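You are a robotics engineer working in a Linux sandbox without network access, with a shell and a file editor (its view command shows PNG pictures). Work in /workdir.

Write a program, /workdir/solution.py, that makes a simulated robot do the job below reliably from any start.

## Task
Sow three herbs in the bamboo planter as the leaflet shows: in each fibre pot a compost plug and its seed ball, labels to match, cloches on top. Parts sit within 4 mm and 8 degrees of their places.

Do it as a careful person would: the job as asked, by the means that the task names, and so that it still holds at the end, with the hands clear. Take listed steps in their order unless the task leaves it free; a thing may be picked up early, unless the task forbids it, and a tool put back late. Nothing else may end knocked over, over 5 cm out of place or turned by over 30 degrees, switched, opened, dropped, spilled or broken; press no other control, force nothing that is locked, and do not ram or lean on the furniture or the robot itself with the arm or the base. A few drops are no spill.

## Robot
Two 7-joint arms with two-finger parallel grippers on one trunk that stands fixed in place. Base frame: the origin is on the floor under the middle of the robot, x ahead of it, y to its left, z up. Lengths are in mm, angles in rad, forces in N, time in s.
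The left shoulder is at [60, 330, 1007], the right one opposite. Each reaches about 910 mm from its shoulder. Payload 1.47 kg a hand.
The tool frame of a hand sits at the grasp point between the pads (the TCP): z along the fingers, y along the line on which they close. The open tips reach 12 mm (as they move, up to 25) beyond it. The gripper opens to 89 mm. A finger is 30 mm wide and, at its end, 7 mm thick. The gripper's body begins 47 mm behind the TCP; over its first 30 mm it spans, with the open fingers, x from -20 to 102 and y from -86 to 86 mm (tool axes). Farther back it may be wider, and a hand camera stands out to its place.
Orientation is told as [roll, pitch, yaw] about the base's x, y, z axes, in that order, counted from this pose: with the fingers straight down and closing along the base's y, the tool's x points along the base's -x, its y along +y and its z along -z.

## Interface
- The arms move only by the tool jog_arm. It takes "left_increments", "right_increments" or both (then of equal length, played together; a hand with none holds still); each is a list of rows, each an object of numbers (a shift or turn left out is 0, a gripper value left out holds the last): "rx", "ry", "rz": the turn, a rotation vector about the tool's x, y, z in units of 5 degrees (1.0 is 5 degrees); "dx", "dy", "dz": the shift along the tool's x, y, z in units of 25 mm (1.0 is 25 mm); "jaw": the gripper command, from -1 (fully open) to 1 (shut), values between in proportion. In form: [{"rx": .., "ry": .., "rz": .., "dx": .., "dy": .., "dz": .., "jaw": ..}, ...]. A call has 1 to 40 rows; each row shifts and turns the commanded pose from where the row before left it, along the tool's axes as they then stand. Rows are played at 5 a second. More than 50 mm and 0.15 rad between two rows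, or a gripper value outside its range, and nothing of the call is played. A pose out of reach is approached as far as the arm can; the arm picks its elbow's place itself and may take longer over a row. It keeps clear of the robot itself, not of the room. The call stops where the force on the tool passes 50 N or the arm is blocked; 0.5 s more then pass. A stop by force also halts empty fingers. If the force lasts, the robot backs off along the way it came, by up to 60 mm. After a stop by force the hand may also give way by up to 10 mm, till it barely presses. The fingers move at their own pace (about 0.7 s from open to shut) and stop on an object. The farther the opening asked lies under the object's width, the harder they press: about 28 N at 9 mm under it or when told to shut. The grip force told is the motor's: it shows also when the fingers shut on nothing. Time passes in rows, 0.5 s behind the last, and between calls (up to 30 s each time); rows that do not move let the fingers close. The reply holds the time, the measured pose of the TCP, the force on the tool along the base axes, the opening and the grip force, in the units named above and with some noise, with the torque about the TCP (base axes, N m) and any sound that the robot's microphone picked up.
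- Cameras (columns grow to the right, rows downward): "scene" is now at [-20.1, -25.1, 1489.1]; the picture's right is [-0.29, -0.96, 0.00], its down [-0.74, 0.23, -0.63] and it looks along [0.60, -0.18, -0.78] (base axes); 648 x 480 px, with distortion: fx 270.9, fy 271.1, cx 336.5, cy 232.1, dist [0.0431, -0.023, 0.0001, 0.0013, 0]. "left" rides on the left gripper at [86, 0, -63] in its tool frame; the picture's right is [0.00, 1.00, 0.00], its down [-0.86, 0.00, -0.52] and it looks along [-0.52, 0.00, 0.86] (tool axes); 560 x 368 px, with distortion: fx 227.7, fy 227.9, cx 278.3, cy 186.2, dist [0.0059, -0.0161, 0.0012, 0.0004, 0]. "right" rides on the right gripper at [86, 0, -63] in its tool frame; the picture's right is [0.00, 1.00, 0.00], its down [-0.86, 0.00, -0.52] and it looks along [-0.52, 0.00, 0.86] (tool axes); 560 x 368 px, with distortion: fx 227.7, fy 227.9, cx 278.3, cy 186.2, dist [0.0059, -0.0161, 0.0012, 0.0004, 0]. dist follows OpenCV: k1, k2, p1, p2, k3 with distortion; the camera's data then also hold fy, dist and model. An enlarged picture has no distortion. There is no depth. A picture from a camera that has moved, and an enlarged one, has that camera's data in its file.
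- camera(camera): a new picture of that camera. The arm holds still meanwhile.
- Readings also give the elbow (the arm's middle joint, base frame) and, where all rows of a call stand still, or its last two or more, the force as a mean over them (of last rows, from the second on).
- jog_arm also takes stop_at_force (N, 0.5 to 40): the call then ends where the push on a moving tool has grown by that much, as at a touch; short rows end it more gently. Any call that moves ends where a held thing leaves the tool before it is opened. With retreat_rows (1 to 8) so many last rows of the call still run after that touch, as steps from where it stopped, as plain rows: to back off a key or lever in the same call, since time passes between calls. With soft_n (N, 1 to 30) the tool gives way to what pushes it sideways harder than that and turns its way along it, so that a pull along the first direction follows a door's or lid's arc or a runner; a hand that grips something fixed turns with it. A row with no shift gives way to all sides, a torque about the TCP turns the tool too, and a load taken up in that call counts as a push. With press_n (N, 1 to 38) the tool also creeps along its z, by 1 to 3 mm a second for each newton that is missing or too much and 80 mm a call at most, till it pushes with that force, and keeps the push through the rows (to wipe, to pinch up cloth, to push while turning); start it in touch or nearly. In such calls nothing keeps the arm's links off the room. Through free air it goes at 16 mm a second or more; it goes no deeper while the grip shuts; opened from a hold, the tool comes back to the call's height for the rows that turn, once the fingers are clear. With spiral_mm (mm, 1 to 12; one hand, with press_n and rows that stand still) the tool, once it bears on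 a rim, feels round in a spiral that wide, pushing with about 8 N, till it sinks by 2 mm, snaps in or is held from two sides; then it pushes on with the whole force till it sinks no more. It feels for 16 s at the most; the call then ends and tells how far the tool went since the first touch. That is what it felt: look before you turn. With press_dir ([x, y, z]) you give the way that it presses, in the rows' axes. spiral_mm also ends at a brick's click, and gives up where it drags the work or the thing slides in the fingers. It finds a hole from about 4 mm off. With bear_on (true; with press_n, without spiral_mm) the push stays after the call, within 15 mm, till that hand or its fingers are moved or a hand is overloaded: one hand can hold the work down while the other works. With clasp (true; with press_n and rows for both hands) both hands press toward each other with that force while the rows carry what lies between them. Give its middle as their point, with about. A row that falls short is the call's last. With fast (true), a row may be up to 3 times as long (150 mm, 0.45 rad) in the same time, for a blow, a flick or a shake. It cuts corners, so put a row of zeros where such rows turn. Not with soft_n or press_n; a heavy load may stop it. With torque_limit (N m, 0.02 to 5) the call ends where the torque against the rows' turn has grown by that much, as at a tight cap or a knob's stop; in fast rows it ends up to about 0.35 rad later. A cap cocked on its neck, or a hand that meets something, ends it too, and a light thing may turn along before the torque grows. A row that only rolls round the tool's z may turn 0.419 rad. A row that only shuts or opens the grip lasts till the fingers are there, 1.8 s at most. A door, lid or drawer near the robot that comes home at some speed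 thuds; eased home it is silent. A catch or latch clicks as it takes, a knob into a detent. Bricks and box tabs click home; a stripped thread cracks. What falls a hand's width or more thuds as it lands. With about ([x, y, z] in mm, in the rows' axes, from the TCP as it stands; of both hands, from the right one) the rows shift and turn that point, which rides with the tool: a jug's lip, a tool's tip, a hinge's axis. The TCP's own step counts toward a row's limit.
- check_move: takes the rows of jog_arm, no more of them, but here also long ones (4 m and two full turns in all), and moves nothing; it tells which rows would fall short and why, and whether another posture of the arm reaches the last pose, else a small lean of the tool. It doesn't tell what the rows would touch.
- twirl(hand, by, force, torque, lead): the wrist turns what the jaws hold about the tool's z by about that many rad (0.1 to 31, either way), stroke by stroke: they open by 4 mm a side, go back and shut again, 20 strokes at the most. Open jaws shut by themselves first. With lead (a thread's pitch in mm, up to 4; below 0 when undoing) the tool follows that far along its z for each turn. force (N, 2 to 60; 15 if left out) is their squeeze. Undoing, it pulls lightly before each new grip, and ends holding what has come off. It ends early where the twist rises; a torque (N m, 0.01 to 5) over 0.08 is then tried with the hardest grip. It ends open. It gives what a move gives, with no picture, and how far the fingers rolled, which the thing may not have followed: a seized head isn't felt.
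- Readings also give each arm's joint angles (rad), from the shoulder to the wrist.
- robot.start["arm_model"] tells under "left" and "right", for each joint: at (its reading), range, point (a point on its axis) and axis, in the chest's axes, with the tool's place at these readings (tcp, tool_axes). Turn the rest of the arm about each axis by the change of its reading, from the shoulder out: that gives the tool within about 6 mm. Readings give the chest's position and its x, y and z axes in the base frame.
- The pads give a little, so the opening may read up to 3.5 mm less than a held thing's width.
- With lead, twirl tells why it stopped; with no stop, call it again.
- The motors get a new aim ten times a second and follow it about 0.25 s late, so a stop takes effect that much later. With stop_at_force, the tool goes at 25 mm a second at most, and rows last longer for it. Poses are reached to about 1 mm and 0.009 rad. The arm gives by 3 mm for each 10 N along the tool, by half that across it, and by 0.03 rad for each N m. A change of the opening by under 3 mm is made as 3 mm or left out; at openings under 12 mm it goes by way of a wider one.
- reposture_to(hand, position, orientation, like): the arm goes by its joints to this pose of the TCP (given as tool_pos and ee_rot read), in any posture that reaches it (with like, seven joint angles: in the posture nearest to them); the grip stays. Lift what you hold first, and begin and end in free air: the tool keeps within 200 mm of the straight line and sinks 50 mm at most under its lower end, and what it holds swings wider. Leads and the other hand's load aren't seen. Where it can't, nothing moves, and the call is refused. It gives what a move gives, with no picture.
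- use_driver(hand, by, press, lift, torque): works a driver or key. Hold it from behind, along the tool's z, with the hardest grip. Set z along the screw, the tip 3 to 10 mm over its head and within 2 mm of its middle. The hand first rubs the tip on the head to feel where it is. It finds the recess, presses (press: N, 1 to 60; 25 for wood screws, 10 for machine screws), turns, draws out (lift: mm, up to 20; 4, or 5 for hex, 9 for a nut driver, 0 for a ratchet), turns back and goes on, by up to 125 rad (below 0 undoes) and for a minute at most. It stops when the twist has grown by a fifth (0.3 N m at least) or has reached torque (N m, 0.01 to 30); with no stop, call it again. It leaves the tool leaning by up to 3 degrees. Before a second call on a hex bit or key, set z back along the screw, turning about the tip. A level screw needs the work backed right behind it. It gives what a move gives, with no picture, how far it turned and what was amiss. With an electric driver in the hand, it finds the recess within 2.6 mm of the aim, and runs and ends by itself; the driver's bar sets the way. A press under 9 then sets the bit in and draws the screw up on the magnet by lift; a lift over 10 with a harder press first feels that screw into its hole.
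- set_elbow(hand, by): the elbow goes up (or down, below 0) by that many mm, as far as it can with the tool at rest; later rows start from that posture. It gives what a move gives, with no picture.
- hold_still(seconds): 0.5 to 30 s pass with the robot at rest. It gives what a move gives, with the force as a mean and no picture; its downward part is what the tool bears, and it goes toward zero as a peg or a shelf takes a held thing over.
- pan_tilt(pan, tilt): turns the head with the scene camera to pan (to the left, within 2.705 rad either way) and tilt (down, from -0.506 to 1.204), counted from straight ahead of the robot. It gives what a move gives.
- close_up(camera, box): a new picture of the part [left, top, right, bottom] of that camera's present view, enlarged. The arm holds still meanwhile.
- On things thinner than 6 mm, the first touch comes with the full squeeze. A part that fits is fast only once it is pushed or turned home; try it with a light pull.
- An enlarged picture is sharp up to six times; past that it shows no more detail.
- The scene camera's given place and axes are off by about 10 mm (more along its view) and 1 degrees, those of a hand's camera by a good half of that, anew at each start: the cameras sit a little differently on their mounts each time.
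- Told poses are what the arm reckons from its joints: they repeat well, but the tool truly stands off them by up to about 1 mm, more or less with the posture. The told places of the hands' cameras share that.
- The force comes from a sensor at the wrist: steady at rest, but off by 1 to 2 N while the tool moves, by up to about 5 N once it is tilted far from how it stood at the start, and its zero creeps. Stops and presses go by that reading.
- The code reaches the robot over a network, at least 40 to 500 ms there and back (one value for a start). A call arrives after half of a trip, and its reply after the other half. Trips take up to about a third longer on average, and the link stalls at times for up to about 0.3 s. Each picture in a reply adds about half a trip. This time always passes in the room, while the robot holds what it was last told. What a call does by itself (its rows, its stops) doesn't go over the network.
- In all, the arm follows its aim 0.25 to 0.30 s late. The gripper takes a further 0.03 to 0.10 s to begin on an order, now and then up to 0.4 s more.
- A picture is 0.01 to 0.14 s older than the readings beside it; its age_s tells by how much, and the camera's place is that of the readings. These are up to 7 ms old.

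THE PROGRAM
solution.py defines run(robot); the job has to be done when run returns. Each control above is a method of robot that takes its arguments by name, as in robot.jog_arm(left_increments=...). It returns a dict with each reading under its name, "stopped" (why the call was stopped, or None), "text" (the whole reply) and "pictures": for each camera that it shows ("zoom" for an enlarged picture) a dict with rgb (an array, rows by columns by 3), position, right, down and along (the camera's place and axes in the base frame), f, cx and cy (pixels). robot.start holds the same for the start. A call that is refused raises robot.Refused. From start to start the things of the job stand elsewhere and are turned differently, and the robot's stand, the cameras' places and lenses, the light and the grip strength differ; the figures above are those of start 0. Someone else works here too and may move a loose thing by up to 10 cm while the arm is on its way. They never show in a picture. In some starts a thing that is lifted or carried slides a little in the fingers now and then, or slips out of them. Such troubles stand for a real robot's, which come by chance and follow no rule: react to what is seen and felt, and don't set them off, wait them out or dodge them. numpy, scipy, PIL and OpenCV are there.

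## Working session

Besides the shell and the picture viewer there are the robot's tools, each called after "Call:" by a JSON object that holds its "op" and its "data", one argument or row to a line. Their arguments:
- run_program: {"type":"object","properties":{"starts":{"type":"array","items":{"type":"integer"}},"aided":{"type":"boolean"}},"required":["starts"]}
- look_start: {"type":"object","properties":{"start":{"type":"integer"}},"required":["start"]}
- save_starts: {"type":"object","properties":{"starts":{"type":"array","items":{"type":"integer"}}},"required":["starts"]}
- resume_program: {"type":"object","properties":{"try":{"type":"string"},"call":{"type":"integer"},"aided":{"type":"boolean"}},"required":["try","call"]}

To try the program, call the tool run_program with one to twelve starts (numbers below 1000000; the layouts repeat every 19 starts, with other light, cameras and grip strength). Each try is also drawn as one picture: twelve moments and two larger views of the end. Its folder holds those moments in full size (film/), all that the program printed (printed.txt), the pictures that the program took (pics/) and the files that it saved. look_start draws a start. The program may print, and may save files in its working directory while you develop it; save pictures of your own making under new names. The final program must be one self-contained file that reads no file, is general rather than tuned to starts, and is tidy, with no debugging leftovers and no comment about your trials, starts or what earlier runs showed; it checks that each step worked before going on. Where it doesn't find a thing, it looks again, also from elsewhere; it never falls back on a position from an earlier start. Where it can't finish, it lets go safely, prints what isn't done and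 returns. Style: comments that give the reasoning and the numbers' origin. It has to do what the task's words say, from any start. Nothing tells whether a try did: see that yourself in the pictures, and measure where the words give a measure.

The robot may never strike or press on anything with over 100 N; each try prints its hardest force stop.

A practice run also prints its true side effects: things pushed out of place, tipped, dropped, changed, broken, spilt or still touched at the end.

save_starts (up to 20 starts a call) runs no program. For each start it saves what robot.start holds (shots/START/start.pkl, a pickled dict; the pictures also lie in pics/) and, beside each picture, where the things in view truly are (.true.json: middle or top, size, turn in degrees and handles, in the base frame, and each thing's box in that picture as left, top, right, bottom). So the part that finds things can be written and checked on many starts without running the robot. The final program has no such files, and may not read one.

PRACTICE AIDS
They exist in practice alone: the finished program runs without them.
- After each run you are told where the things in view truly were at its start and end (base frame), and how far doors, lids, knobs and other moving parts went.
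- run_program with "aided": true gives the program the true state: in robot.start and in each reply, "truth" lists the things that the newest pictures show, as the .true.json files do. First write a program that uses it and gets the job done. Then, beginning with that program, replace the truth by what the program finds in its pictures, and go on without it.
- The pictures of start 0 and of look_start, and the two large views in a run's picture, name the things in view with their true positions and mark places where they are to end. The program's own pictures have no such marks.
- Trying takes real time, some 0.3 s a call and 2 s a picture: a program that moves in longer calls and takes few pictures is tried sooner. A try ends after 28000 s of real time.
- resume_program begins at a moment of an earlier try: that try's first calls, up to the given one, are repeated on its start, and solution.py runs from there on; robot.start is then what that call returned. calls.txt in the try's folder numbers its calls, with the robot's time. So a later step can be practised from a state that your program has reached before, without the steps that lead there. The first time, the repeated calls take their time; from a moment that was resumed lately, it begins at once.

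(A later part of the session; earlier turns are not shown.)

```bash
cd /workdir && ls && wc -l src/*.py && cat src/a_head.py src/b_view.py
```

```text
aided1.py
aided2.py
base.py
build.sh
cal.pkl
debug.py
dl.py
ds.py
dv.py
ed.py
exp.sh
lay.py
lib.py
m0.png
m1.png
m2.png
meas.py
mkstate.py
mont.py
pics
rs.sh
runs
sab.sh
shots
show.py
sm.py
solution.py
src
src_v1
src_v2
start0
t_cal.py
t_find.py
t_geo.py
t_head.py
t_head2.py
t_hold.py
t_lab.py
t_leaf.py
t_rel.py
t_shape.py
t_slot.py
t_stray.py
t_surv.py
t_x.py
x_drag.py
x_drop.py
x_reach.py
x_sab.py
x_tmp.py
  214 src/a_head.py
  368 src/b_view.py
  270 src/c_parts.py
  144 src/d_arm.py
  680 src/e_job.py
 1676 total
"""Sow three herbs in the bamboo planter, in the leaflet's order: pots, compost plugs,
seed balls, labels, cloches.

The right arm does the work and the left one is parked.  The head camera gives a first
survey.  The hand camera, calibrated on the planter, measures each part just before it is
gripped, again in the hand over its place, and once more after it has been let go.
Lengths are in mm, forces in N, headings and pitches in degrees, in the base frame.
"""
import copy
import functools
import itertools
from dataclasses import dataclass, field

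import cv2
import numpy as np
from scipy.ndimage import map_coordinates, maximum_filter
from scipy.optimize import least_squares
from scipy.spatial.transform import Rotation

UP = np.array([0.0, 0.0, 1.0])

# The planter in its own frame: origin in the middle of its top, x along it from the first
# herb to the last, y towards the label slots.  Sizes are taken from enlarged pictures.
PLANTER_HALF = np.array([138.0, 58.15])
PLANTER_HEIGHT = 34.0
STATIONS = (-88.0, 0.0, 88.0)
WELL_Y, WELL_RADIUS = -10.8, 25.6
SLOT_Y, SLOT_HALF = 46.15, np.array([8.8, 1.8])
BLOCK_HALF, BLOCK_HEIGHT = np.array([75.0, 15.0]), 30.0  # the block that holds the labels
TABLE_Z = 740.0  # for the head camera's survey; the hand camera then measures it

# The leaflet's board, 428 x 303 and leaning back by 31 degrees, from the middle of its foot.
LEAFLET = np.array([[-214.0, 0, 0], [214.0, 0, 0], [214.0, 156.0, 260.0], [-214.0, 156.0, 260.0]])


# ---------------------------------------------------------------------------- geometry

def turn(axis, degrees):
    return Rotation.from_euler(axis, degrees, degrees=True).as_matrix()


def unit(v):
    return v / np.linalg.norm(v, axis=-1, keepdims=True)


def wrap(degrees):
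    return (degrees + 180.0) % 360.0 - 180.0


def bearing(v):
    return float(np.degrees(np.arctan2(v[1], v[0])))


@dataclass
class Pose:
    """A place and a set of axes (the columns of R)."""
    p: np.ndarray
    R: np.ndarray = field(default_factory=lambda: np.eye(3))

    def __call__(self, points):
        return np.asarray(points, float) @ self.R.T + self.p

    def __matmul__(self, other):
        return Pose(self(other.p), self.R @ other.R)

    def inverse(self):
        return Pose(-self.R.T @ self.p, self.R.T)

    def shifted(self, by):
        return Pose(self.p + np.asarray(by, float), self.R)

    def nudged(self, step, pivot=(0.0, 0.0, 0.0)):
        """Shifted by step[:3] and turned by step[3:] (degrees) about a point of its own."""
        spin = Rotation.from_rotvec(step[3:], degrees=True).as_matrix()
        centre = self(pivot)
        return Pose(centre + step[:3] + spin @ (self.p - centre), spin @ self.R)

    @property
    def yaw(self):
        return bearing(self.R[:, 0])

    @property
    def tilt(self):
        return float(np.degrees(np.arccos(np.clip(self.R[2, 2], -1.0, 1.0))))


def upright(x, y, z, yaw=0.0):
    return Pose(np.array([x, y, z], float), turn("z", yaw))


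def circle(radius, z, count=48, centre=(0.0, 0.0)):
    a = np.linspace(0.0, 2 * np.pi, count, endpoint=False)
    return np.column_stack([centre[0] + radius * np.cos(a), centre[1] + radius * np.sin(a),
                            np.full(count, float(z))])


def lathe(*rings):
    """Points of a round body, from (radius, height) pairs."""
    return np.vstack([circle(radius, z) for radius, z in rings])


def rectangle(half, z=0.0, centre=(0.0, 0.0)):
    signs = np.array([[-1, -1], [1, -1], [1, 1], [-1, 1]])
    return np.column_stack([signs * half + centre, np.full(4, float(z))])


def box_corners(low, high):
    return np.array([[x, y, z] for x in (low[0], high[0]) for y in (low[1], high[1])
                     for z in (low[2], high[2])], float)


def trace(loop, spacing):
    """Evenly spread points on a closed polygon, and the direction of travel at each."""
    sides = np.roll(loop, -1, axis=0) - loop
    ends = np.cumsum(np.linalg.norm(sides, axis=1))
    count = max(8, int(ends[-1] / spacing))
    along = (np.arange(count) + 0.5) * ends[-1] / count
    side = np.searchsorted(ends, along)
    ahead = unit(sides[side])
    return loop[side] + sides[side] - ahead * (ends[side] - along)[:, None], ahead


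# ---------------------------------------------------------------------------- the hand

FULL_OPENING = 89.0
SHOULDER = np.array([60.0, -330.0, 1007.0])
FINGERS_DOWN = np.diag([-1.0, 1.0, -1.0])


def hand_axes(heading, pitch):
    """Fingers down, then leant by pitch towards the camera's side.  At heading 0 the
    camera is on the robot's side of the hand."""
    return turn("z", heading) @ turn("y", pitch) @ FINGERS_DOWN


def fingertip(opening):
    """How far the tips reach beyond the TCP: they swing on 55 mm links, from 12 mm when
    wide open to 25 mm at an opening of 18 mm."""
    return np.sqrt(55.0 ** 2 - (opening / 2 - 9.0) ** 2) - 30.0


def hand_boxes(opening):
    """The hand as boxes (low corner, high corner) in the tool frame; the first six are the
    fingers and their links.  Measured on pictures of the hand from the side."""
    tip, half = fingertip(opening), opening / 2
    elbow = 58.0 + 0.32 * opening
    boxes = []
    for near, far, wide, top, bottom in ((half, half + 7.0, 15.0, tip - 42.0, tip),
                                         (half, half + 14.0, 15.0, tip - 47.0, tip - 14.0),
                                         (half, elbow, 18.0, -90.0, tip - 45.0)):
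        boxes.append(((-wide, near, top), (wide, far, bottom)))
        boxes.append(((-wide, -far, top), (wide, -near, bottom)))
    boxes.append(((-22.0, -52.0, -77.0), (22.0, 52.0, -47.0)))     # body
    boxes.append(((-40.0, -52.0, -160.0), (40.0, 52.0, -77.0)))
    boxes.append(((20.0, -18.0, -110.0), (103.0, 18.0, -47.0)))    # camera and bracket
    boxes.append(((-52.0, -52.0, -290.0), (52.0, 52.0, -160.0)))   # wrist
    return boxes


def clearance(tool, boxes, points):
    """The least distance from boxes that ride with the tool to any of the points."""
    local = tool.inverse()(points)[:, None]
    low, high = np.array(boxes).transpose(1, 0, 2)
    return float(np.linalg.norm(np.maximum(np.maximum(low - local, local - high), 0), axis=2).min())


def lowest(tool, boxes):
    return min(tool(box_corners(*box))[:, 2].min() for box in boxes)


@dataclass
class Stance:
    """A pose of the hand with its fingers closing along a level line."""
    p: np.ndarray
    heading: float
    pitch: float = 0.0

    def __post_init__(self):
        # The last joint cannot swing the camera past the side of the shoulder.  Counting
        # headings from there makes each turn take the way round that is open.
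        self.outward = bearing(self.p - SHOULDER)
        self.heading = self.outward + (self.heading - self.outward) % 360.0

    @classmethod
    def of(cls, pose):
        return cls(pose.p, bearing(pose.R[:, 1]) - 90.0,
                   float(np.degrees(np.arctan2(pose.R[2, 0], -pose.R[2, 2]))))

    @property
    def pose(self):
        return Pose(self.p, hand_axes(self.heading, self.pitch))

    def raised(self, by):
        return Stance(self.p + by * UP, self.heading, self.pitch)

    def aside(self, by):
        return Stance(self.pose([0.0, by, 0.0]), self.heading, self.pitch)

    def spare_reach(self):
        """How much farther the arm could stretch.  From the arm's model: 649 mm from the
        shoulder to a wrist joint that lies 247 mm behind the TCP and 76 mm off its axis."""
        if abs(self.heading - self.outward - 180.0) > 150.0:
            return -np.inf
        axis = self.pose.R[:, 2]
        wrist = self.p - 247.0 * axis - SHOULDER
        along = wrist @ axis
        return 649.0 - np.hypot(along, np.linalg.norm(wrist - along * axis) - 76.0)

    def steps_to(self, goal, pace):
        """Stances on the straight way, at most pace mm and 7 degrees apart."""
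        shift, swing, tip = goal.p - self.p, goal.heading - self.heading, goal.pitch - self.pitch
        count = int(max(np.linalg.norm(shift) / pace, np.hypot(swing, tip) / 7.0)) + 1
        return [Stance(self.p + t * shift, self.heading + t * swing, self.pitch + t * tip)
                for t in np.arange(1, count + 1) / count]


# ---------------------------------------------------------------------------- pictures

class View:
    """A picture together with its camera."""

    def __init__(self, picture, mount=None, gains=1.0):
        self.rgb = picture["rgb"].astype(np.float32) * np.asarray(gains, np.float32)
        axes = np.column_stack([picture["right"], picture["down"], picture["along"]])
        self.told = Pose(np.array(picture["position"], float),
                         Rotation.from_matrix(axes).as_matrix())
        self.camera = self.told if mount is None else self.told @ mount
        self.focal = np.array([picture["f"], picture.get("fy", picture["f"])], float)
        self.centre = np.array([picture["cx"], picture["cy"]], float)
        self.distortion = np.array(picture.get("dist", np.zeros(5)), float)
        self.size = np.array(self.rgb.shape[1::-1])
        self.free = np.ones(self.rgb.shape[:2], np.float32)  # 0 where something hides the view
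        self.maps = {}

    def rebalance(self, gains):
        self.rgb, self.maps = self.rgb * np.asarray(gains, np.float32), {}

    def project(self, points):
        local = (np.asarray(points, float) - self.camera.p) @ self.camera.R
        depth = np.maximum(local[..., 2], 1.0)
        x, y = local[..., 0] / depth, local[..., 1] / depth
        k1, k2, p1, p2, k3 = self.distortion
        r2 = np.minimum(x * x + y * y, 2.5)  # the lens model holds only inside the picture
        k = 1 + r2 * (k1 + r2 * (k2 + r2 * k3))
        return self.centre + self.focal * np.stack(
            [x * k + 2 * p1 * x * y + p2 * (r2 + 2 * x * x),
             y * k + p1 * (r2 + 2 * y * y) + 2 * p2 * x * y], axis=-1)

    def scale(self, point):
        """Pixels to the millimetre at that point."""
        return self.focal[0] / max((point - self.camera.p) @ self.camera.R[:, 2], 20.0)

    def hide(self, points, margin=2.0):
        """Rule out the part of the picture that a convex body covers, margin mm wider."""
        local = (points - self.camera.p) @ self.camera.R
        if local[:, 2].min() < 5.0:
            return
        hull = cv2.convexHull(np.clip(self.project(points), -2e4, 2e4).round().astype(np.int32))
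        cv2.fillConvexPoly(self.free, hull, 0.0)
        if margin > 0:
            width = max(1, int(2 * margin * self.scale(points.mean(axis=0))))
            cv2.polylines(self.free, [hull], True, 0.0, width)

    def without(self, bodies):
        """The same picture with those bodies ruled out as well."""
        view = copy.copy(self)
        view.free = self.free.copy()
        for points in bodies:
            view.hide(points)
        return view

    def map(self, feature):
        if feature not in self.maps:
            self.maps[feature] = feature(cv2.GaussianBlur(self.rgb, (0, 0), 0.7))
        return self.maps[feature]

    @staticmethod
    def sample(image, pixels):
        """The image at those pixels, 0 outside it."""
        at = [pixels[..., 1], pixels[..., 0]]
        if image.ndim == 2:
            return map_coordinates(image, at, order=1)
        return np.stack([map_coordinates(image[..., c], at, order=1)
                         for c in range(image.shape[2])], axis=-1)

    def sees(self, points):
        return self.sample(self.free, self.project(points)) > 0.99

    def plan(self, image, middle, half, cell):
        """The image redrawn on the level square round middle, and the place of each cell."""
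        steps = np.arange(-half, half + cell / 2, cell)
        x, y = np.meshgrid(steps, steps)
        places = middle + np.stack([x, y, np.zeros_like(x)], axis=-1)
        pixels = np.clip(self.project(places), -1e4, 1e4).astype(np.float32)
        return cv2.remap(image, pixels[..., 0], pixels[..., 1], cv2.INTER_LINEAR), places


# Feature maps: each is high on its part and low round it.  All but the first are ratios or
# logarithms, so that shade and exposure drop out.  The constants keep the grain of dark
# areas down.

def ratio(rgb, a, b):
    return (rgb[..., a] - rgb[..., b]) / (rgb[..., a] + rgb[..., b] + 12.0)


def bamboo(rgb):
    return (rgb[..., 0] - rgb[..., 2]) / 120.0


def tan(rgb):
    """A pot is brighter than what lies round it in some channel, or warmer in colour."""
    return np.dstack([np.log(rgb + 10.0), 1.5 * ratio(rgb, 0, 2)])


def paper(rgb):
    return np.log(rgb.min(axis=2) + 10.0)


def light(rgb):
    return np.log(rgb.mean(axis=2) + 10.0)


def dark(rgb):
    return -light(rgb)


def glass(rgb):
    return ratio(rgb, 2, 0)


def fibre(rgb):
    """The pots' tan lies between the table's grey (ratio 0.1) and the bamboo (0.43)."""
    return -np.abs(ratio(rgb, 0, 2) - 0.29)


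def red(rgb):
    return np.maximum(ratio(rgb, 0, 1) - 0.5 * np.abs(ratio(rgb, 1, 2)) - 0.05, 0)


def yellow(rgb):
    """Yellow paint has red and green nearly level (ratio 0.07); bamboo has 0.14 or more."""
    return np.maximum(ratio(rgb, 1, 2) - 2.0 * np.abs(ratio(rgb, 0, 1) - 0.05) - 0.1, 0)


def blue(rgb):
    return np.maximum(glass(rgb) + 0.1, 0)


def green(rgb):
    return np.maximum(np.minimum(ratio(rgb, 1, 0), ratio(rgb, 1, 2)), 0)


@functools.cache
def unprinted(colour):
    """That colour's map with a label's lettering filled in; its strokes are under 9 px wide."""
    stamp = cv2.getStructuringElement(cv2.MORPH_ELLIPSE, (11, 11))
    return lambda rgb: cv2.morphologyEx(colour(rgb), cv2.MORPH_CLOSE, stamp)


HERBS = (red, yellow, blue)  # basil, dill, parsley: the leaflet's order from left to right


# ---------------------------------------------------------------------------- outlines

@dataclass
class Edge:
    """Points of a part's outline, in the part's frame.  Seen from the camera, the side that
    is high in the feature map lies to the left of the direction of travel."""
    points: np.ndarray
    ahead: np.ndarray
    feature: object
    contrast: float  # the least step in the map that counts as this edge

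    def where(self, keep):
        return Edge(self.points[keep], self.ahead[keep], self.feature, self.contrast)


def silhouette(view, pose, body, feature, contrast, spacing=2.0, behind=None):
    """The outline of a convex body, without what the convex body "behind" covers."""
    def hull(points):
        return cv2.convexHull(view.project(pose(points)).astype(np.float32), clockwise=True,
                              returnPoints=False).ravel()

    edge = Edge(*trace(body[hull(body)], spacing), feature, contrast)
    if behind is None:
        return edge
    cover = view.project(pose(behind[hull(behind)])).astype(np.float32)
    return edge.where(np.array([cv2.pointPolygonTest(cover, tuple(pixel), False) < 0
                                for pixel in view.project(pose(edge.points))]))


@dataclass
class Fit:
    pose: Pose
    match: float  # share of the outline in view that was found where the pose puts it
    seen: float   # share of the outline that is in view


def search_edge(view, edge, pose, reach):
    """Look across the outline, reach mm to either side, for the step that belongs to it."""
    points = pose(edge.points)
    pixels = view.project(points)
    ahead = view.project(points + 0.1 * edge.ahead @ pose.R.T) - pixels
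    outward = unit(np.column_stack([-ahead[:, 1], ahead[:, 0]]) + 1e-12)
    scale = view.scale(points.mean(axis=0))
    span = max(reach * scale, 2.0)
    pace = max(0.5, span / 24)
    gap = int(round(max(1.5, 0.3 * scale) / pace)) or 1
    count = int(span / pace) + gap + 1
    offsets = np.arange(-count, count + 1) * pace
    lines = pixels[:, None] + offsets[:, None] * outward[:, None]
    profile = view.sample(view.map(edge.feature), lines)
    drop = profile[:, :-2 * gap] - profile[:, 2 * gap:]
    if drop.ndim == 3:
        drop = drop.max(axis=2)
    free = view.sample(view.free, lines) > 0.99
    drop *= free[:, :-2 * gap] & free[:, 2 * gap:]
    offsets = offsets[gap:-gap]
    peak = (drop[:, 1:-1] >= drop[:, :-2]) & (drop[:, 1:-1] >= drop[:, 2:])
    # Of several steps prefer the near one, so that a neighbour's edge does not capture it.
    merit = peak * np.minimum(drop[:, 1:-1], 4 * edge.contrast) \
        * np.exp(-0.7 * (offsets[1:-1] / span) ** 2)
    best = merit.argmax(axis=1) + 1
    rows = np.arange(len(best))
    before, at, after = (drop[rows, best + k] for k in (-1, 0, 1))
    fine = 0.5 * (before - after) / np.minimum(before - 2 * at + after, -1e-6)
    found = pixels + (offsets[best] + np.clip(fine, -1, 1) * pace)[:, None] * outward
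    seen = free[:, count - gap] & free[:, count + gap]
    return found, outward / scale, seen & (at > edge.contrast) & (merit.max(axis=1) > 0), seen


def fit_outline(views, outline, start, moves, reaches, slack=0.8, pivot=(0.0, 0.0, 0.0)):
    """Move a part until its outline lies on the edges in the pictures.

    outline(view, pose) lists the part's edges.  The rows of moves are the shifts and turns
    that are allowed (see Pose.nudged), each as large as it is expected to be at most.
    The search narrows through reaches; an edge within slack mm counts as a match.
    """
    moves = np.asarray(moves, float)
    amounts = np.zeros(len(moves))
    for reach in reaches:
        pose = start.nudged(amounts @ moves, pivot)
        edges = [(view, edge) for view in views for edge in outline(view, pose) if len(edge.points)]
        if not edges:
            return Fit(pose, 0.0, 0.0)
        found, normals, good, seen = (np.concatenate(column) for column in zip(
            *[search_edge(view, edge, pose, reach) for view, edge in edges]))
        if good.sum() < 6:
            return Fit(pose, 0.0, float(seen.mean()))

        def misses(values):
            moved = start.nudged(values @ moves, pivot)
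            pixels = np.vstack([view.project(moved(edge.points)) for view, edge in edges])
            return ((pixels - found) * normals).sum(axis=1)[good]

        for spread in (0.6, 0.3, 0.15):  # Gauss-Newton, trusting outliers less each time
            miss = misses(amounts)
            slopes = np.column_stack([(misses(amounts + 1e-4 * e) - miss) / 1e-4
                                      for e in np.eye(len(moves))])
            weights = 1.0 / (1.0 + (miss / max(spread * reach, 0.3 * slack)) ** 2) ** 2
            weighted = slopes.T * weights
            amounts = amounts - np.linalg.solve(weighted @ slopes + np.eye(len(moves)),
                                                weighted @ miss + amounts)
    slack = max(slack, 1.5 / views[0].scale(start.p))  # blur moves an edge by about a pixel
    match = (np.abs(misses(amounts)) < slack).sum() / max(seen.sum(), 1)
    return Fit(start.nudged(amounts @ moves, pivot), float(match), float(seen.mean()))


def freedom(x=0.0, y=0.0, z=0.0, lean=0.0, yaw=0.0):
    """Moves for fit_outline along and about the base's axes."""
    sizes = np.array([x, y, z, lean, lean, yaw])
    return np.diag(sizes)[sizes > 0]


# ---------------------------------------------------------------------------- the planter

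def planter_outline(empty_wells):
    border = Edge(*trace(rectangle(PLANTER_HALF), 4.0), bamboo, 0.10)
    holes = [Edge(*trace(rectangle(SLOT_HALF, 0, (x, SLOT_Y))[::-1], 1.0), bamboo, 0.10)
             for x in STATIONS]
    if empty_wells:
        holes += [Edge(*trace(circle(WELL_RADIUS, 0, 96, (x, WELL_Y))[::-1], 3.0), bamboo, 0.10)
                  for x in STATIONS]

    def outline(view, pose):
        # A side that shows as a narrow strip would be taken for a part of the top.
        eye = pose.inverse()(view.camera.p)
        strip = ((eye - border.points) * np.cross(border.ahead, UP)).sum(axis=1) \
            * PLANTER_HEIGHT / eye[2]
        return [border.where((strip < 0.0) | (strip > 5.0))] + holes

    return outline


def find_planter(view, middle, half, empty_wells=True):
    """Search the level square round middle for the planter's top; its fit, or None."""
    cell = 4.0
    image, places = view.plan(np.clip(view.map(bamboo), 0, 1) * view.free, middle, half, cell)
    steps = np.arange(-44, 45) * cell
    x, y = np.meshgrid(steps, steps)
    guesses = []
    for yaw in range(0, 360, 5):
        local = np.stack([x, y, 0 * x], axis=-1) @ turn("z", yaw)
        outside = (np.abs(local[..., :2]) - PLANTER_HALF).max(axis=-1)
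        top = outside < 0
        for station in STATIONS:
            top &= np.hypot(local[..., 0] - station, local[..., 1] - WELL_Y) > WELL_RADIUS
        rest = ~top & (outside < 20.0)
        score = cv2.filter2D(image, -1, (top / top.sum() - rest / rest.sum()).astype(np.float32),
                             borderType=cv2.BORDER_CONSTANT)
        guesses.append((score.max(), upright(*places.reshape(-1, 3)[score.argmax()], yaw)))
    fits = []
    for _, guess in sorted(guesses, key=lambda g: -g[0])[:3]:
        for flip in (0.0, 180.0):  # only the slots and the wells' offset tell its front
            fits.append(fit_outline([view], planter_outline(empty_wells),
                                    upright(*guess.p, guess.yaw + flip),
                                    freedom(30, 30, 15, 2, 15), (14, 10, 6, 3, 1.5)))
    best = max(fits, key=lambda fit: fit.match)
    return best if best.match > 0.55 and best.seen > 0.4 else None


def white_balance(view, planter):
    """Gains that bring the bamboo to its usual colour, which takes out a camera's cast."""
    spots = planter([[x, y, 0] for x in np.arange(-130, 131, 5) for y in (-52, -44, 24, 32, 40)])
    colour = np.median(view.sample(view.rgb, view.project(spots[view.sees(spots)])), axis=0)
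    gains = np.array([190.0, 141.0, 73.0]) / colour
    return gains / gains[1]


def solve_mount(sightings):
    """How the hand camera really sits, from (told camera pose, planter as seen from that
    camera) pairs: the mount that makes all of them show one level planter.
    Returns the mount, the planter and each sighting's misfit."""
    corners = rectangle(PLANTER_HALF)
    first = sightings[0][0] @ sightings[0][1]

    def unpack(v):
        return Pose(v[:3], Rotation.from_rotvec(v[3:6], degrees=True).as_matrix()), upright(*v[6:])

    def misfits(v):
        mount, planter = unpack(v)
        return np.array([(told @ mount @ seen)(corners) - planter(corners)
                         for told, seen in sightings])

    # The mount is off by some 6 mm and 0.6 degrees, a told pose by some 0.6 mm.
    v = least_squares(lambda v: np.r_[misfits(v).ravel() / 0.6, v[:3] / 6.0, v[3:6] / 0.6],
                      np.r_[np.zeros(6), first.p, first.yaw], loss="soft_l1", f_scale=2.0).x
    return (*unpack(v), np.linalg.norm(misfits(v), axis=2).mean(axis=1))


def read_herbs(view, planter):
    """The herbs' colours from station to station, from the dots on the planter's front.
    None if this picture does not show them."""
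    x, z = np.meshgrid(np.arange(-44.0, 44.0), np.arange(-26.0, -8.0))
    amounts = np.zeros((3, 3))
    for i, station in enumerate(STATIONS):
        front = planter(np.stack([x + station, 0 * x - PLANTER_HALF[1], z], axis=-1))
        for j, colour in enumerate(HERBS):
            amounts[i, j] = (view.sample(view.map(colour), view.project(front)) > 0.2).sum()
    order = amounts.argmax(axis=0)
    if len(set(order)) < 3 or amounts.max(axis=0).min() < 40:  # a dot covers some 150 mm2
        return None
    return [HERBS[j] for j in np.argsort(order)]


def find_leaflet(view, planter):
    """The leaflet, which stands somewhere behind the planter and faces about the same way."""
    points, ahead = trace(LEAFLET, 25.0)
    inward = np.cross(unit(np.cross(*np.diff(LEAFLET[:3], axis=0))), ahead)
    image = cv2.GaussianBlur(cv2.dilate(view.map(paper), np.ones((3, 3))), (0, 0), 1.5)
    x, y = np.meshgrid(np.arange(-280, 281, 10), np.arange(40, 360, 10))
    feet = planter(np.stack([x, y, 0 * x - PLANTER_HEIGHT], axis=-1)).reshape(-1, 1, 3)
    guesses = []
    for yaw in planter.yaw + np.arange(-48, 49, 3):
        inside, outside = (view.sample(image, view.project(
            feet + (points + step * inward) @ turn("z", yaw).T)) for step in (9.0, -14.0))
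        score = np.clip(inside - outside, -0.3, 0.3).mean(axis=1)
        guesses.append((score.max(), upright(*feet[score.argmax(), 0], yaw)))
    border = [Edge(*trace(LEAFLET, 8.0), paper, 0.12)]
    fit = fit_outline([view], lambda view, pose: border, max(guesses, key=lambda g: g[0])[1],
                      freedom(20, 20, yaw=10), (20, 12, 6, 4), slack=4.0)
    return fit.pose if fit.match > 0.5 else None
```

```bash
cd /workdir && cat src/c_parts.py
```

```text
# ---------------------------------------------------------------------------- the parts

STRAIGHT = 8.0  # up to this tilt, the task counts a part as upright


class Part:
    """A part of the kit.  Its frame starts in the middle of its foot, with z up its axis.
    The shapes were fitted to enlarged pictures of the parts."""
    name = ""
    body = None       # points whose convex hull holds the part
    stand = 0.0       # height of its foot over the table, as the kit is laid out
    marks = ()        # (feature, height, inner and outer radius) of rings that stand out
    least_mark = 0.0  # how clearly they do so at the least
    least_match = 0.6  # share of its outline that has to be found where it is loose
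    least_seated = 0.5  # and in its place, where more of it is in shade
    sunk = 0.0        # so much of it, from the foot up, is out of sight now

    lean = 5.0    # a first guess at its tilt may be out by so much
    lying = None  # its tilt when it lies on its side
    blot = None   # what stands out then: (feature, height on its axis, radius)
    holds = ()    # heights on its axis at which it can be taken then, the best first
    bite = None   # where that point lies on the pads: (mm aside, mm from the tips)

    seat = (WELL_Y, 0.0)  # y and z of its foot in the planter's frame, once in place
    buried = 0.0          # so much of it is out of sight there
    entry = 0.0           # from this height over the seat on, something surrounds it
    drop = 0.0            # it is let go this high over the seat
    holder = None         # the kind of part that takes it, if that is not the planter

    jaws = ()        # openings: to come down round it, to hold it, to let it go
    width = 0.0      # where it is gripped
    pinch = 0.0      # height of the fingertips on it
    room = 1.0       # how much lower a corner of pitched fingers may reach

    def __init__(self, colour=None, pose=None):
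        self.colour, self.pose = colour, pose
        self.station = None  # index of the station that it sits at
        self.held = False
        self.stray = False   # whether its height and its tilt are in doubt

    def __str__(self):
        return f"{self.colour.__name__} {self.name}" if self.colour else self.name

    @property
    def height(self):
        return self.body[:, 2].max()

    @property
    def middle(self):
        return self.pose([0.0, 0.0, self.height / 2])

    @property
    def fallen(self):
        return self.lying is not None and self.pose.tilt > STRAIGHT

    def laid(self, middle, direction, tilt):
        """Its pose round that middle, tilted towards that bearing."""
        axes = turn("z", direction) @ turn("y", tilt)
        return Pose(middle - self.height / 2 * axes[:, 2], axes)

    def edges(self, view, pose):
        raise NotImplementedError

    def outline(self, view, pose):
        return [edge.where(edge.points[:, 2] >= self.sunk) for edge in self.edges(view, pose)]

    def fit(self, views, start, moves, reach, pivot=None):
        """Fit it near start, searching reach mm wide at first and 1 mm at last."""
        reaches = np.geomspace(reach, 1.0, 2 + int(np.log2(reach) * 1.3))
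        return fit_outline(views, self.outline, start, moves, reaches,
                           pivot=(0.0, 0.0, self.sunk if pivot is None else pivot))

    def locate(self, views, start, reach):
        """Fit it where it rests, near start."""
        moves = freedom(10, 10, 5, self.lean, 2 * self.lean) if self.stray else freedom(10, 10, 0.5)
        return self.fit(views, start, moves, reach)

    def headings(self, pose):
        """Headings of the hand at which the fingers fit it."""
        if pose.tilt > STRAIGHT:
            return np.array([0.0, 180.0]) + bearing(pose.R[:, 2])
        return np.arange(0.0, 360.0, 15.0)

    def straightened(self):
        """Its pose once the fingers have closed on it, which takes out a slight lean."""
        if self.pose.tilt > STRAIGHT:
            return self.pose
        return upright(*self.pose([0.0, 0.0, self.pinch]) - self.pinch * UP, self.pose.yaw)

    def grip(self, pitch):
        """Its pose in the tool frame when it is taken upright at that pitch.  Its axis runs
        through the middle of the fingertips, or nearer to their low corner if that would
        reach too deep."""
        aside = np.sign(pitch) * min(0.0, self.room / (abs(np.sin(np.radians(pitch))) + 1e-6) - 15)
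        axes = hand_axes(0.0, pitch).T
        return Pose(np.array([aside, 0.0, fingertip(self.width)]) - self.pinch * axes[:, 2], axes)

    def righting_grip(self, pitch, height):
        """The same for a part that is taken fallen and stands upright at that pitch."""
        aside, depth = self.bite
        point = np.array([np.sign(pitch) * aside, 0.0, fingertip(self.width) - depth])
        axes = hand_axes(0.0, pitch).T
        return Pose(point - height * axes[:, 2], axes)


class Pot(Part):
    name = "fibre pot"
    wall, rim = lathe((19.8, 0), (28.8, 56)), lathe((31.7, 57.4), (31.2, 59.0))
    body = np.vstack([wall, rim])
    marks, least_mark = ((light, 58.5, 29.0, 32.0),), 0.10
    lying, blot, holds, bite = 79.0, (fibre, 34.0, 26.0), (50.0,), (0.0, 12.0)
    seat, buried, entry = (WELL_Y, -26.0), 34.0, 26.0
    # The rim gives 1.3 mm to the newton and cracks at 47 mm.  This holds it at 51 mm with 8 N.
    jaws, width, pinch, room = (78.0, 48.5, 70.0), 51.0, 35.0, 4.0

    def edges(self, view, pose):
        oval = np.array([1.0, self.width / 62.0 if self.held else 1.0, 1.0])
        wall, rim = self.wall * oval, self.rim * oval
        lip = Edge(*trace(circle(29.5, 59.0, 96)[::-1] * oval, 2.0), tan, 0.2)
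        eye = pose.inverse()(view.camera.p)
        # The lip shows against the shaded inside only on the camera's side.
        return [silhouette(view, pose, rim, tan, 0.12, behind=wall),
                silhouette(view, pose, wall, tan, 0.10, behind=rim),
                lip.where((lip.points[:, :2] @ eye[:2] > 0) & (eye[2] > self.height))]


class Plug(Part):
    name = "compost plug"
    body = lathe((15.1, 0), (22.5, 40.8), (21.0, 43))
    marks, least_mark = ((dark, 26.0, 0.0, 22.0),), 0.35
    lying, blot, holds, bite = 80.0, (dark, 24.0, 19.0), (38.0,), (0.0, 10.0)
    # The fingers do not fit into the pot beside it: they stop 2 mm over the rim.
    seat, buried, entry, drop = (WELL_Y, -23.0), 36.0, 55.0, 24.0
    holder = Pot
    jaws, width, pinch = (60.0, 40.0, 52.0), 44.0, 34.0

    def edges(self, view, pose):
        eye = pose.inverse()(view.camera.p)
        shape = silhouette(view, pose, self.body, dark, 0.2)
        if self.sunk:  # in the pot, a black gap borders it on the camera's side
            shape = shape.where(shape.points[:, :2] @ eye[:2] < 0)
        hole = Edge(*trace(circle(10.4, 41.0, 96), 1.5), dark, 0.15)
        return [shape, hole] if eye[2] > 80.0 else [shape]


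class Ball(Part):
    name = "seed ball"
    body = lathe(*[(9 * np.sin(a), 9 - 9 * np.cos(a)) for a in np.linspace(0.01, np.pi, 13)])
    stand, least_mark, least_match, lean = 12.0, 0.15, 0.8, 0.0
    # The fingers stop 1 mm over the plug, and the ball falls into its hollow.
    seat, buried, entry, drop = (WELL_Y, 8.0), 8.0, 24.0, 8.0
    holder = Plug
    jaws, width, pinch = (34.0, 13.0, 24.0), 17.0, 5.0

    @property
    def marks(self):
        return ((self.colour, 9.0, 0.0, 9.0),)

    def edges(self, view, pose):
        return [silhouette(view, pose, self.body, self.colour, 0.05, 1.0)]


class Label(Part):
    name = "label"
    face = ([(8 * np.cos(a), 85 + 8 * np.sin(a)) for a in np.linspace(0, np.pi, 9)]
            + [(side, z) for side in (-8, 8) for z in (9, 35, 60)] + [(-2.5, 0), (2.5, 0)])
    body = np.array([[x, y, z] for x, z in face for y in (-1.1, 1.1)])
    stand, sunk = 8.0, 22.0  # in a block that is 30 mm high
    least_mark, least_seated = 0.06, 0.72
    seat, buried, entry = (SLOT_Y, -26.0), 26.0, 26.0
    jaws, width, pinch, room = (20.0, 0.0, 16.0), 2.0, 73.0, 15.0

    @property
    def marks(self):
        return [(self.colour, z, 0.0, 4.0) for z in (30.0, 45.0, 70.0, 88.0)]

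    def edges(self, view, pose):
        shown = np.maximum(self.body, [-np.inf, -np.inf, self.sunk])
        shape = silhouette(view, pose, shown, unprinted(self.colour), 0.04, 1.0)
        # Seen edge on, only its two short ends tell where it is along the line of sight.
        return [shape, shape.where(np.repeat(np.flatnonzero(abs(shape.ahead[:, 1]) > 0.8), 6))]

    def locate(self, views, start, reach):
        moves = freedom(10, 10, 5, 5, 20) if self.stray else freedom(10, 10, 0.5, 2, 20)
        return max((self.fit(views, upright(*start.p, yaw), moves, reach)
                    for yaw in range(0, 180, 30)), key=lambda fit: fit.match)

    def headings(self, pose):
        return np.array([-90.0, 90.0]) + bearing(pose.R[:, 1])  # its faces are printed alike


class FlatLabel(Label):
    """A label that has fallen on its face.  The fingers can only get at its edges, with the
    corner that touches the table, so its y runs across its width."""
    body = Label.body @ turn("z", 90.0)
    stand, sunk, marks = 0.0, 0.0, ()
    lying, holds, bite = 90.0, (80.0, 60.0, 40.0, 15.0), (13.0, 2.0)
    seat, drop = (SLOT_Y, -26.0, 90.0), 8.0  # the drop keeps pitched fingers off the pot
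    jaws, width = (23.0, 9.0, 23.0), 16.0
    locate = Part.locate

    @property
    def blot(self):
        return unprinted(self.colour), 85.0, 8.0


class Cloche(Part):
    name = "cloche"
    knob = lathe((8.8, 65.6), (8.8, 79.2), (7.8, 80))
    dome = lathe((39.1, 0), *[(37.7 * np.cos(a), 31.6 + 34.2 * np.sin(a))
                              for a in np.radians(np.arange(0, 80, 10))])
    body = np.vstack([knob, dome])
    marks, least_mark = ((green, 72.0, 0.0, 10.0),), 0.06
    entry = 32.0
    jaws, width, pinch, room = (44.0, 10.0, 40.0), 17.0, 67.0, 1.0

    def edges(self, view, pose):
        return [silhouette(view, pose, self.knob, green, 0.05, 1.0),
                silhouette(view, pose, self.dome, glass, 0.025, 3.0, behind=self.knob)]


def find_marks(view, marks, least, middle, half):
    """The places in the level square round middle over which those marks stand out best."""
    if not marks:
        return []
    cell = max(half / 200.0, 1.0)
    score = 0.0
    for feature, z, inner, outer in marks:
        image, places = view.plan(view.map(feature), middle + z * UP, half, cell)
        free = view.plan(view.free, middle + z * UP, half, cell)[0]
        steps = np.arange(-int((outer + 8) / cell), int((outer + 8) / cell) + 1) * cell
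        r = np.hypot(*np.meshgrid(steps, steps))
        means, shown = [], 1.0
        for area in ((r >= inner) & (r <= outer),
                     (np.abs(r - outer - 5) <= 3) | (np.abs(r - inner + 5) <= 3)):
            kernel = (area / area.sum()).astype(np.float32)
            share = cv2.filter2D(free, -1, kernel)
            means.append(cv2.filter2D(image * free, -1, kernel) / np.maximum(share, 0.01))
            shown = shown * (share > 0.6)
        score = score + shown * (means[0] - means[1]) / len(marks)
    peaks = np.argwhere((score == maximum_filter(score, int(24 / cell))) & (score > least))
    return [np.r_[places[row, column, :2], middle[2]]
            for row, column in sorted(peaks, key=lambda peak: -score[tuple(peak)])[:8]]


def find_standing(view, part, middle, half):
    """Fits of parts like this one that stand in the level square round middle."""
    fits = [part.locate([view], upright(*place), 8.0)
            for place in find_marks(view, part.marks, part.least_mark, middle, half)]
    return [fit for fit in fits if fit.match > part.least_match and fit.seen > 0.5]


def find_stray(views, part, middle, half):
    """The same for a part that may also lean, lie on its side, or rest somewhat higher or
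    lower than middle.  Pictures from two places tell its height, so it has to show in both."""
    starts = [part.locate(views[:1], upright(*place), 8.0).pose
              for place in find_marks(views[0], part.marks, part.least_mark, middle, half)]
    if part.lying:
        feature, along, radius = part.blot
        rise = 1.0 if isinstance(part, Label) else radius
        for place in find_marks(views[0], [(feature, rise, 0.0, radius)], 0.03, middle, half)[:4]:
            # From one direction to the next, the foot moves by 20 mm.
            for direction in np.arange(0.0, 360.0, np.degrees(20.0 / along)):
                pose = part.laid(place + rise * UP, direction, part.lying)
                starts.append(pose.shifted((part.height / 2 - along) * pose.R[:, 2]))
    moves = freedom(10, 10, 10, 2 * part.lean, 4 * part.lean)
    fits = [part.fit(views, start, moves, 12.0, part.height / 2) for start in starts]
    return [fit for fit in fits if fit.match > part.least_match and fit.seen > 0.75]
```

```bash
cd /workdir && cat src/d_arm.py
```

```text
# ---------------------------------------------------------------------------- the robot

class Setback(Exception):
    """A step did not work; the job may go on after a new look."""


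class NoWay(Setback):
    """No way to a stance is both free and within reach; nothing has moved."""


def read_pose(reply, hand):
    return Pose(np.array(reply[f"{hand}_tool_pos"], float),
                Rotation.from_euler("xyz", reply[f"{hand}_ee_rot"]).as_matrix() @ FINGERS_DOWN)


def rows_through(start, poses):
    """Rows for jog_arm, in its units of 25 mm and 5 degrees."""
    rows = []
    for before, pose in zip([start] + poses, poses):
        step = before.inverse() @ pose
        values = np.r_[step.p / 25.0, Rotation.from_matrix(step.R).as_rotvec(degrees=True) / 5.0]
        rows.append(dict(zip(("dx", "dy", "dz", "rx", "ry", "rz"), values.tolist())))
    return rows


class Arm:
    """The right arm, its gripper and its camera."""

    def __init__(self, robot):
        self.robot = robot
        self.read(robot.start)
        self.aim = self.tool
        self.lens = View(robot.start["pictures"]["right"])
        self.camera_in_tool = self.tool.inverse() @ self.lens.told
        self.mount, self.gains = None, 1.0  # set by the calibration
        self.load, self.grip = None, None   # the part in the hand and its pose there
        self.source = None                  # the stance at which it was taken

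    def read(self, reply):
        self.tool = read_pose(reply, "right")
        self.opening, self.squeeze = reply["right_grip_width"], reply["right_grip_force"]
        self.wrist_flipped = reply["right_joint angles"][5] < 0.0
        return reply.get("stopped")

    @property
    def stance(self):
        return Stance.of(self.tool)

    def take_home_posture(self):
        """Elbow up and wrist unflipped, off to the right where the head sees past the arm.
        From this posture all of the table is reached without a change of branch."""
        self.read(self.robot.reposture_to(
            hand="right", position=[400.0, -560.0, 1100.0], orientation=[0.0, 0.0, 1.05],
            like=[-1.0, -0.2, 0.4, 1.9, 0.1, 1.5, 1.5]))
        self.aim = self.tool

    def set_jaws(self, opening):
        if abs(opening - self.opening) > 1.0:
            self.read(self.robot.jog_arm(
                right_increments=[{"jaw": float(1.0 - 2.0 * opening / FULL_OPENING)}]))

    def holds_something(self):
        """Empty fingers reach the opening asked without force, or shut on each other.  A soft
        pot can make the force flicker, so a low reading is taken again."""
        if self.squeeze < 1.5:
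            self.read(self.robot.hold_still(seconds=0.5))
        return self.squeeze > 1.5 and self.opening > 1.0

    def move(self, *goals, pace=40.0, touch=None):
        """Go straight from goal to goal and come to rest.  With touch, stop at that force.
        Returns whether the way was free."""
        poses = [step.pose for start, goal in zip((self.stance,) + goals, goals)
                 for step in start.steps_to(goal, pace)]
        poses += poses[-1:] * 2
        limit = {} if touch is None else {"stop_at_force": touch}
        while poses:
            # Rows go on from the last aim.  The joints stick within some 0.6 mm of it, so
            # only half of the last miss is made up for: all of it would set them hunting.
            miss = self.aim.inverse() @ self.tool
            half = Rotation.from_rotvec(Rotation.from_matrix(miss.R).as_rotvec() / 2).as_matrix()
            rows = rows_through(self.aim @ Pose(miss.p / 2, half), poses[:40])
            stopped = self.read(self.robot.jog_arm(right_increments=rows, **limit))
            self.aim = poses[:40][-1]
            stopped = stopped or np.linalg.norm(self.aim.p - self.tool.p) > 15.0
            if stopped:
                self.aim = self.tool
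            if self.load and not self.holds_something():
                raise Setback(f"the {self.load} slipped out of the fingers")
            if stopped:
                return False
            poses = poses[40:]
        return True

    def slide(self, way, force):
        """Shift the tool by way while it presses on what it touches with that force."""
        poses = [self.tool.shifted(share * way) for share in (0, 0, 0.25, 0.5, 0.75, 1, 1, 1)]
        self.read(self.robot.jog_arm(right_increments=rows_through(self.tool, poses),
                                     press_n=force))
        self.aim = self.tool

    def settle_at(self, goal, within=1.0, point=(0.0, 0.0, 0.0), along=np.eye(3)):
        """Bring a point of the tool to where it is at goal, to within so much along those
        directions."""
        for _ in range(6):
            miss = goal.pose(point) - self.tool(point)
            if np.linalg.norm(along @ miss) < within and np.linalg.norm(miss) < 1.5 \
                    and np.linalg.norm(goal.p - self.tool.p) < 1.5:
                return
            if not self.move(goal):
                raise Setback("the hand was stopped on its way")
        if np.linalg.norm(goal.p - self.tool.p) > 3.0:
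            raise Setback("the hand did not get to its place")

    def look(self, at=None, span=None):
        """A picture from the hand: all of its view, or span mm of it round a point."""
        if at is None:
            picture = self.robot.camera(camera="right")["pictures"]["right"]
        else:
            self.lens.camera = self.tool @ self.camera_in_tool @ (self.mount or Pose(np.zeros(3)))
            picture = close_up(self.robot, "right", self.lens, at, span)
        view = View(picture, self.mount, self.gains)
        self.tool = view.told @ self.camera_in_tool.inverse()
        for box in hand_boxes(self.opening)[:6]:
            view.hide(self.tool(box_corners(*box)), 2.0 if self.mount else 7.0)
        return view


def close_up(robot, camera, view, at, span):
    """An enlarged picture of what lies within span mm round a point of that camera's view."""
    size = view.size * np.clip(span * view.scale(at) / view.size[0], 1 / 6, 1.0)
    corner = np.clip(view.project(at) - size / 2, 0, view.size - size)
    box = [int(v) for v in np.r_[corner, corner + size]]
    return robot.close_up(camera=camera, box=box)["pictures"]["zoom"]


def park_left_arm(robot):
    """Straight out to its own side, at a height where nothing stands."""
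    start = read_pose(robot.start, "left")
    goal = np.array([400.0, 330.0, 1100.0])
    count = int(np.linalg.norm(goal - start.p) / 40.0) + 1
    poses = [start.shifted((goal - start.p) * (i + 1) / count) for i in range(count)]
    robot.jog_arm(left_increments=rows_through(start, poses))
```

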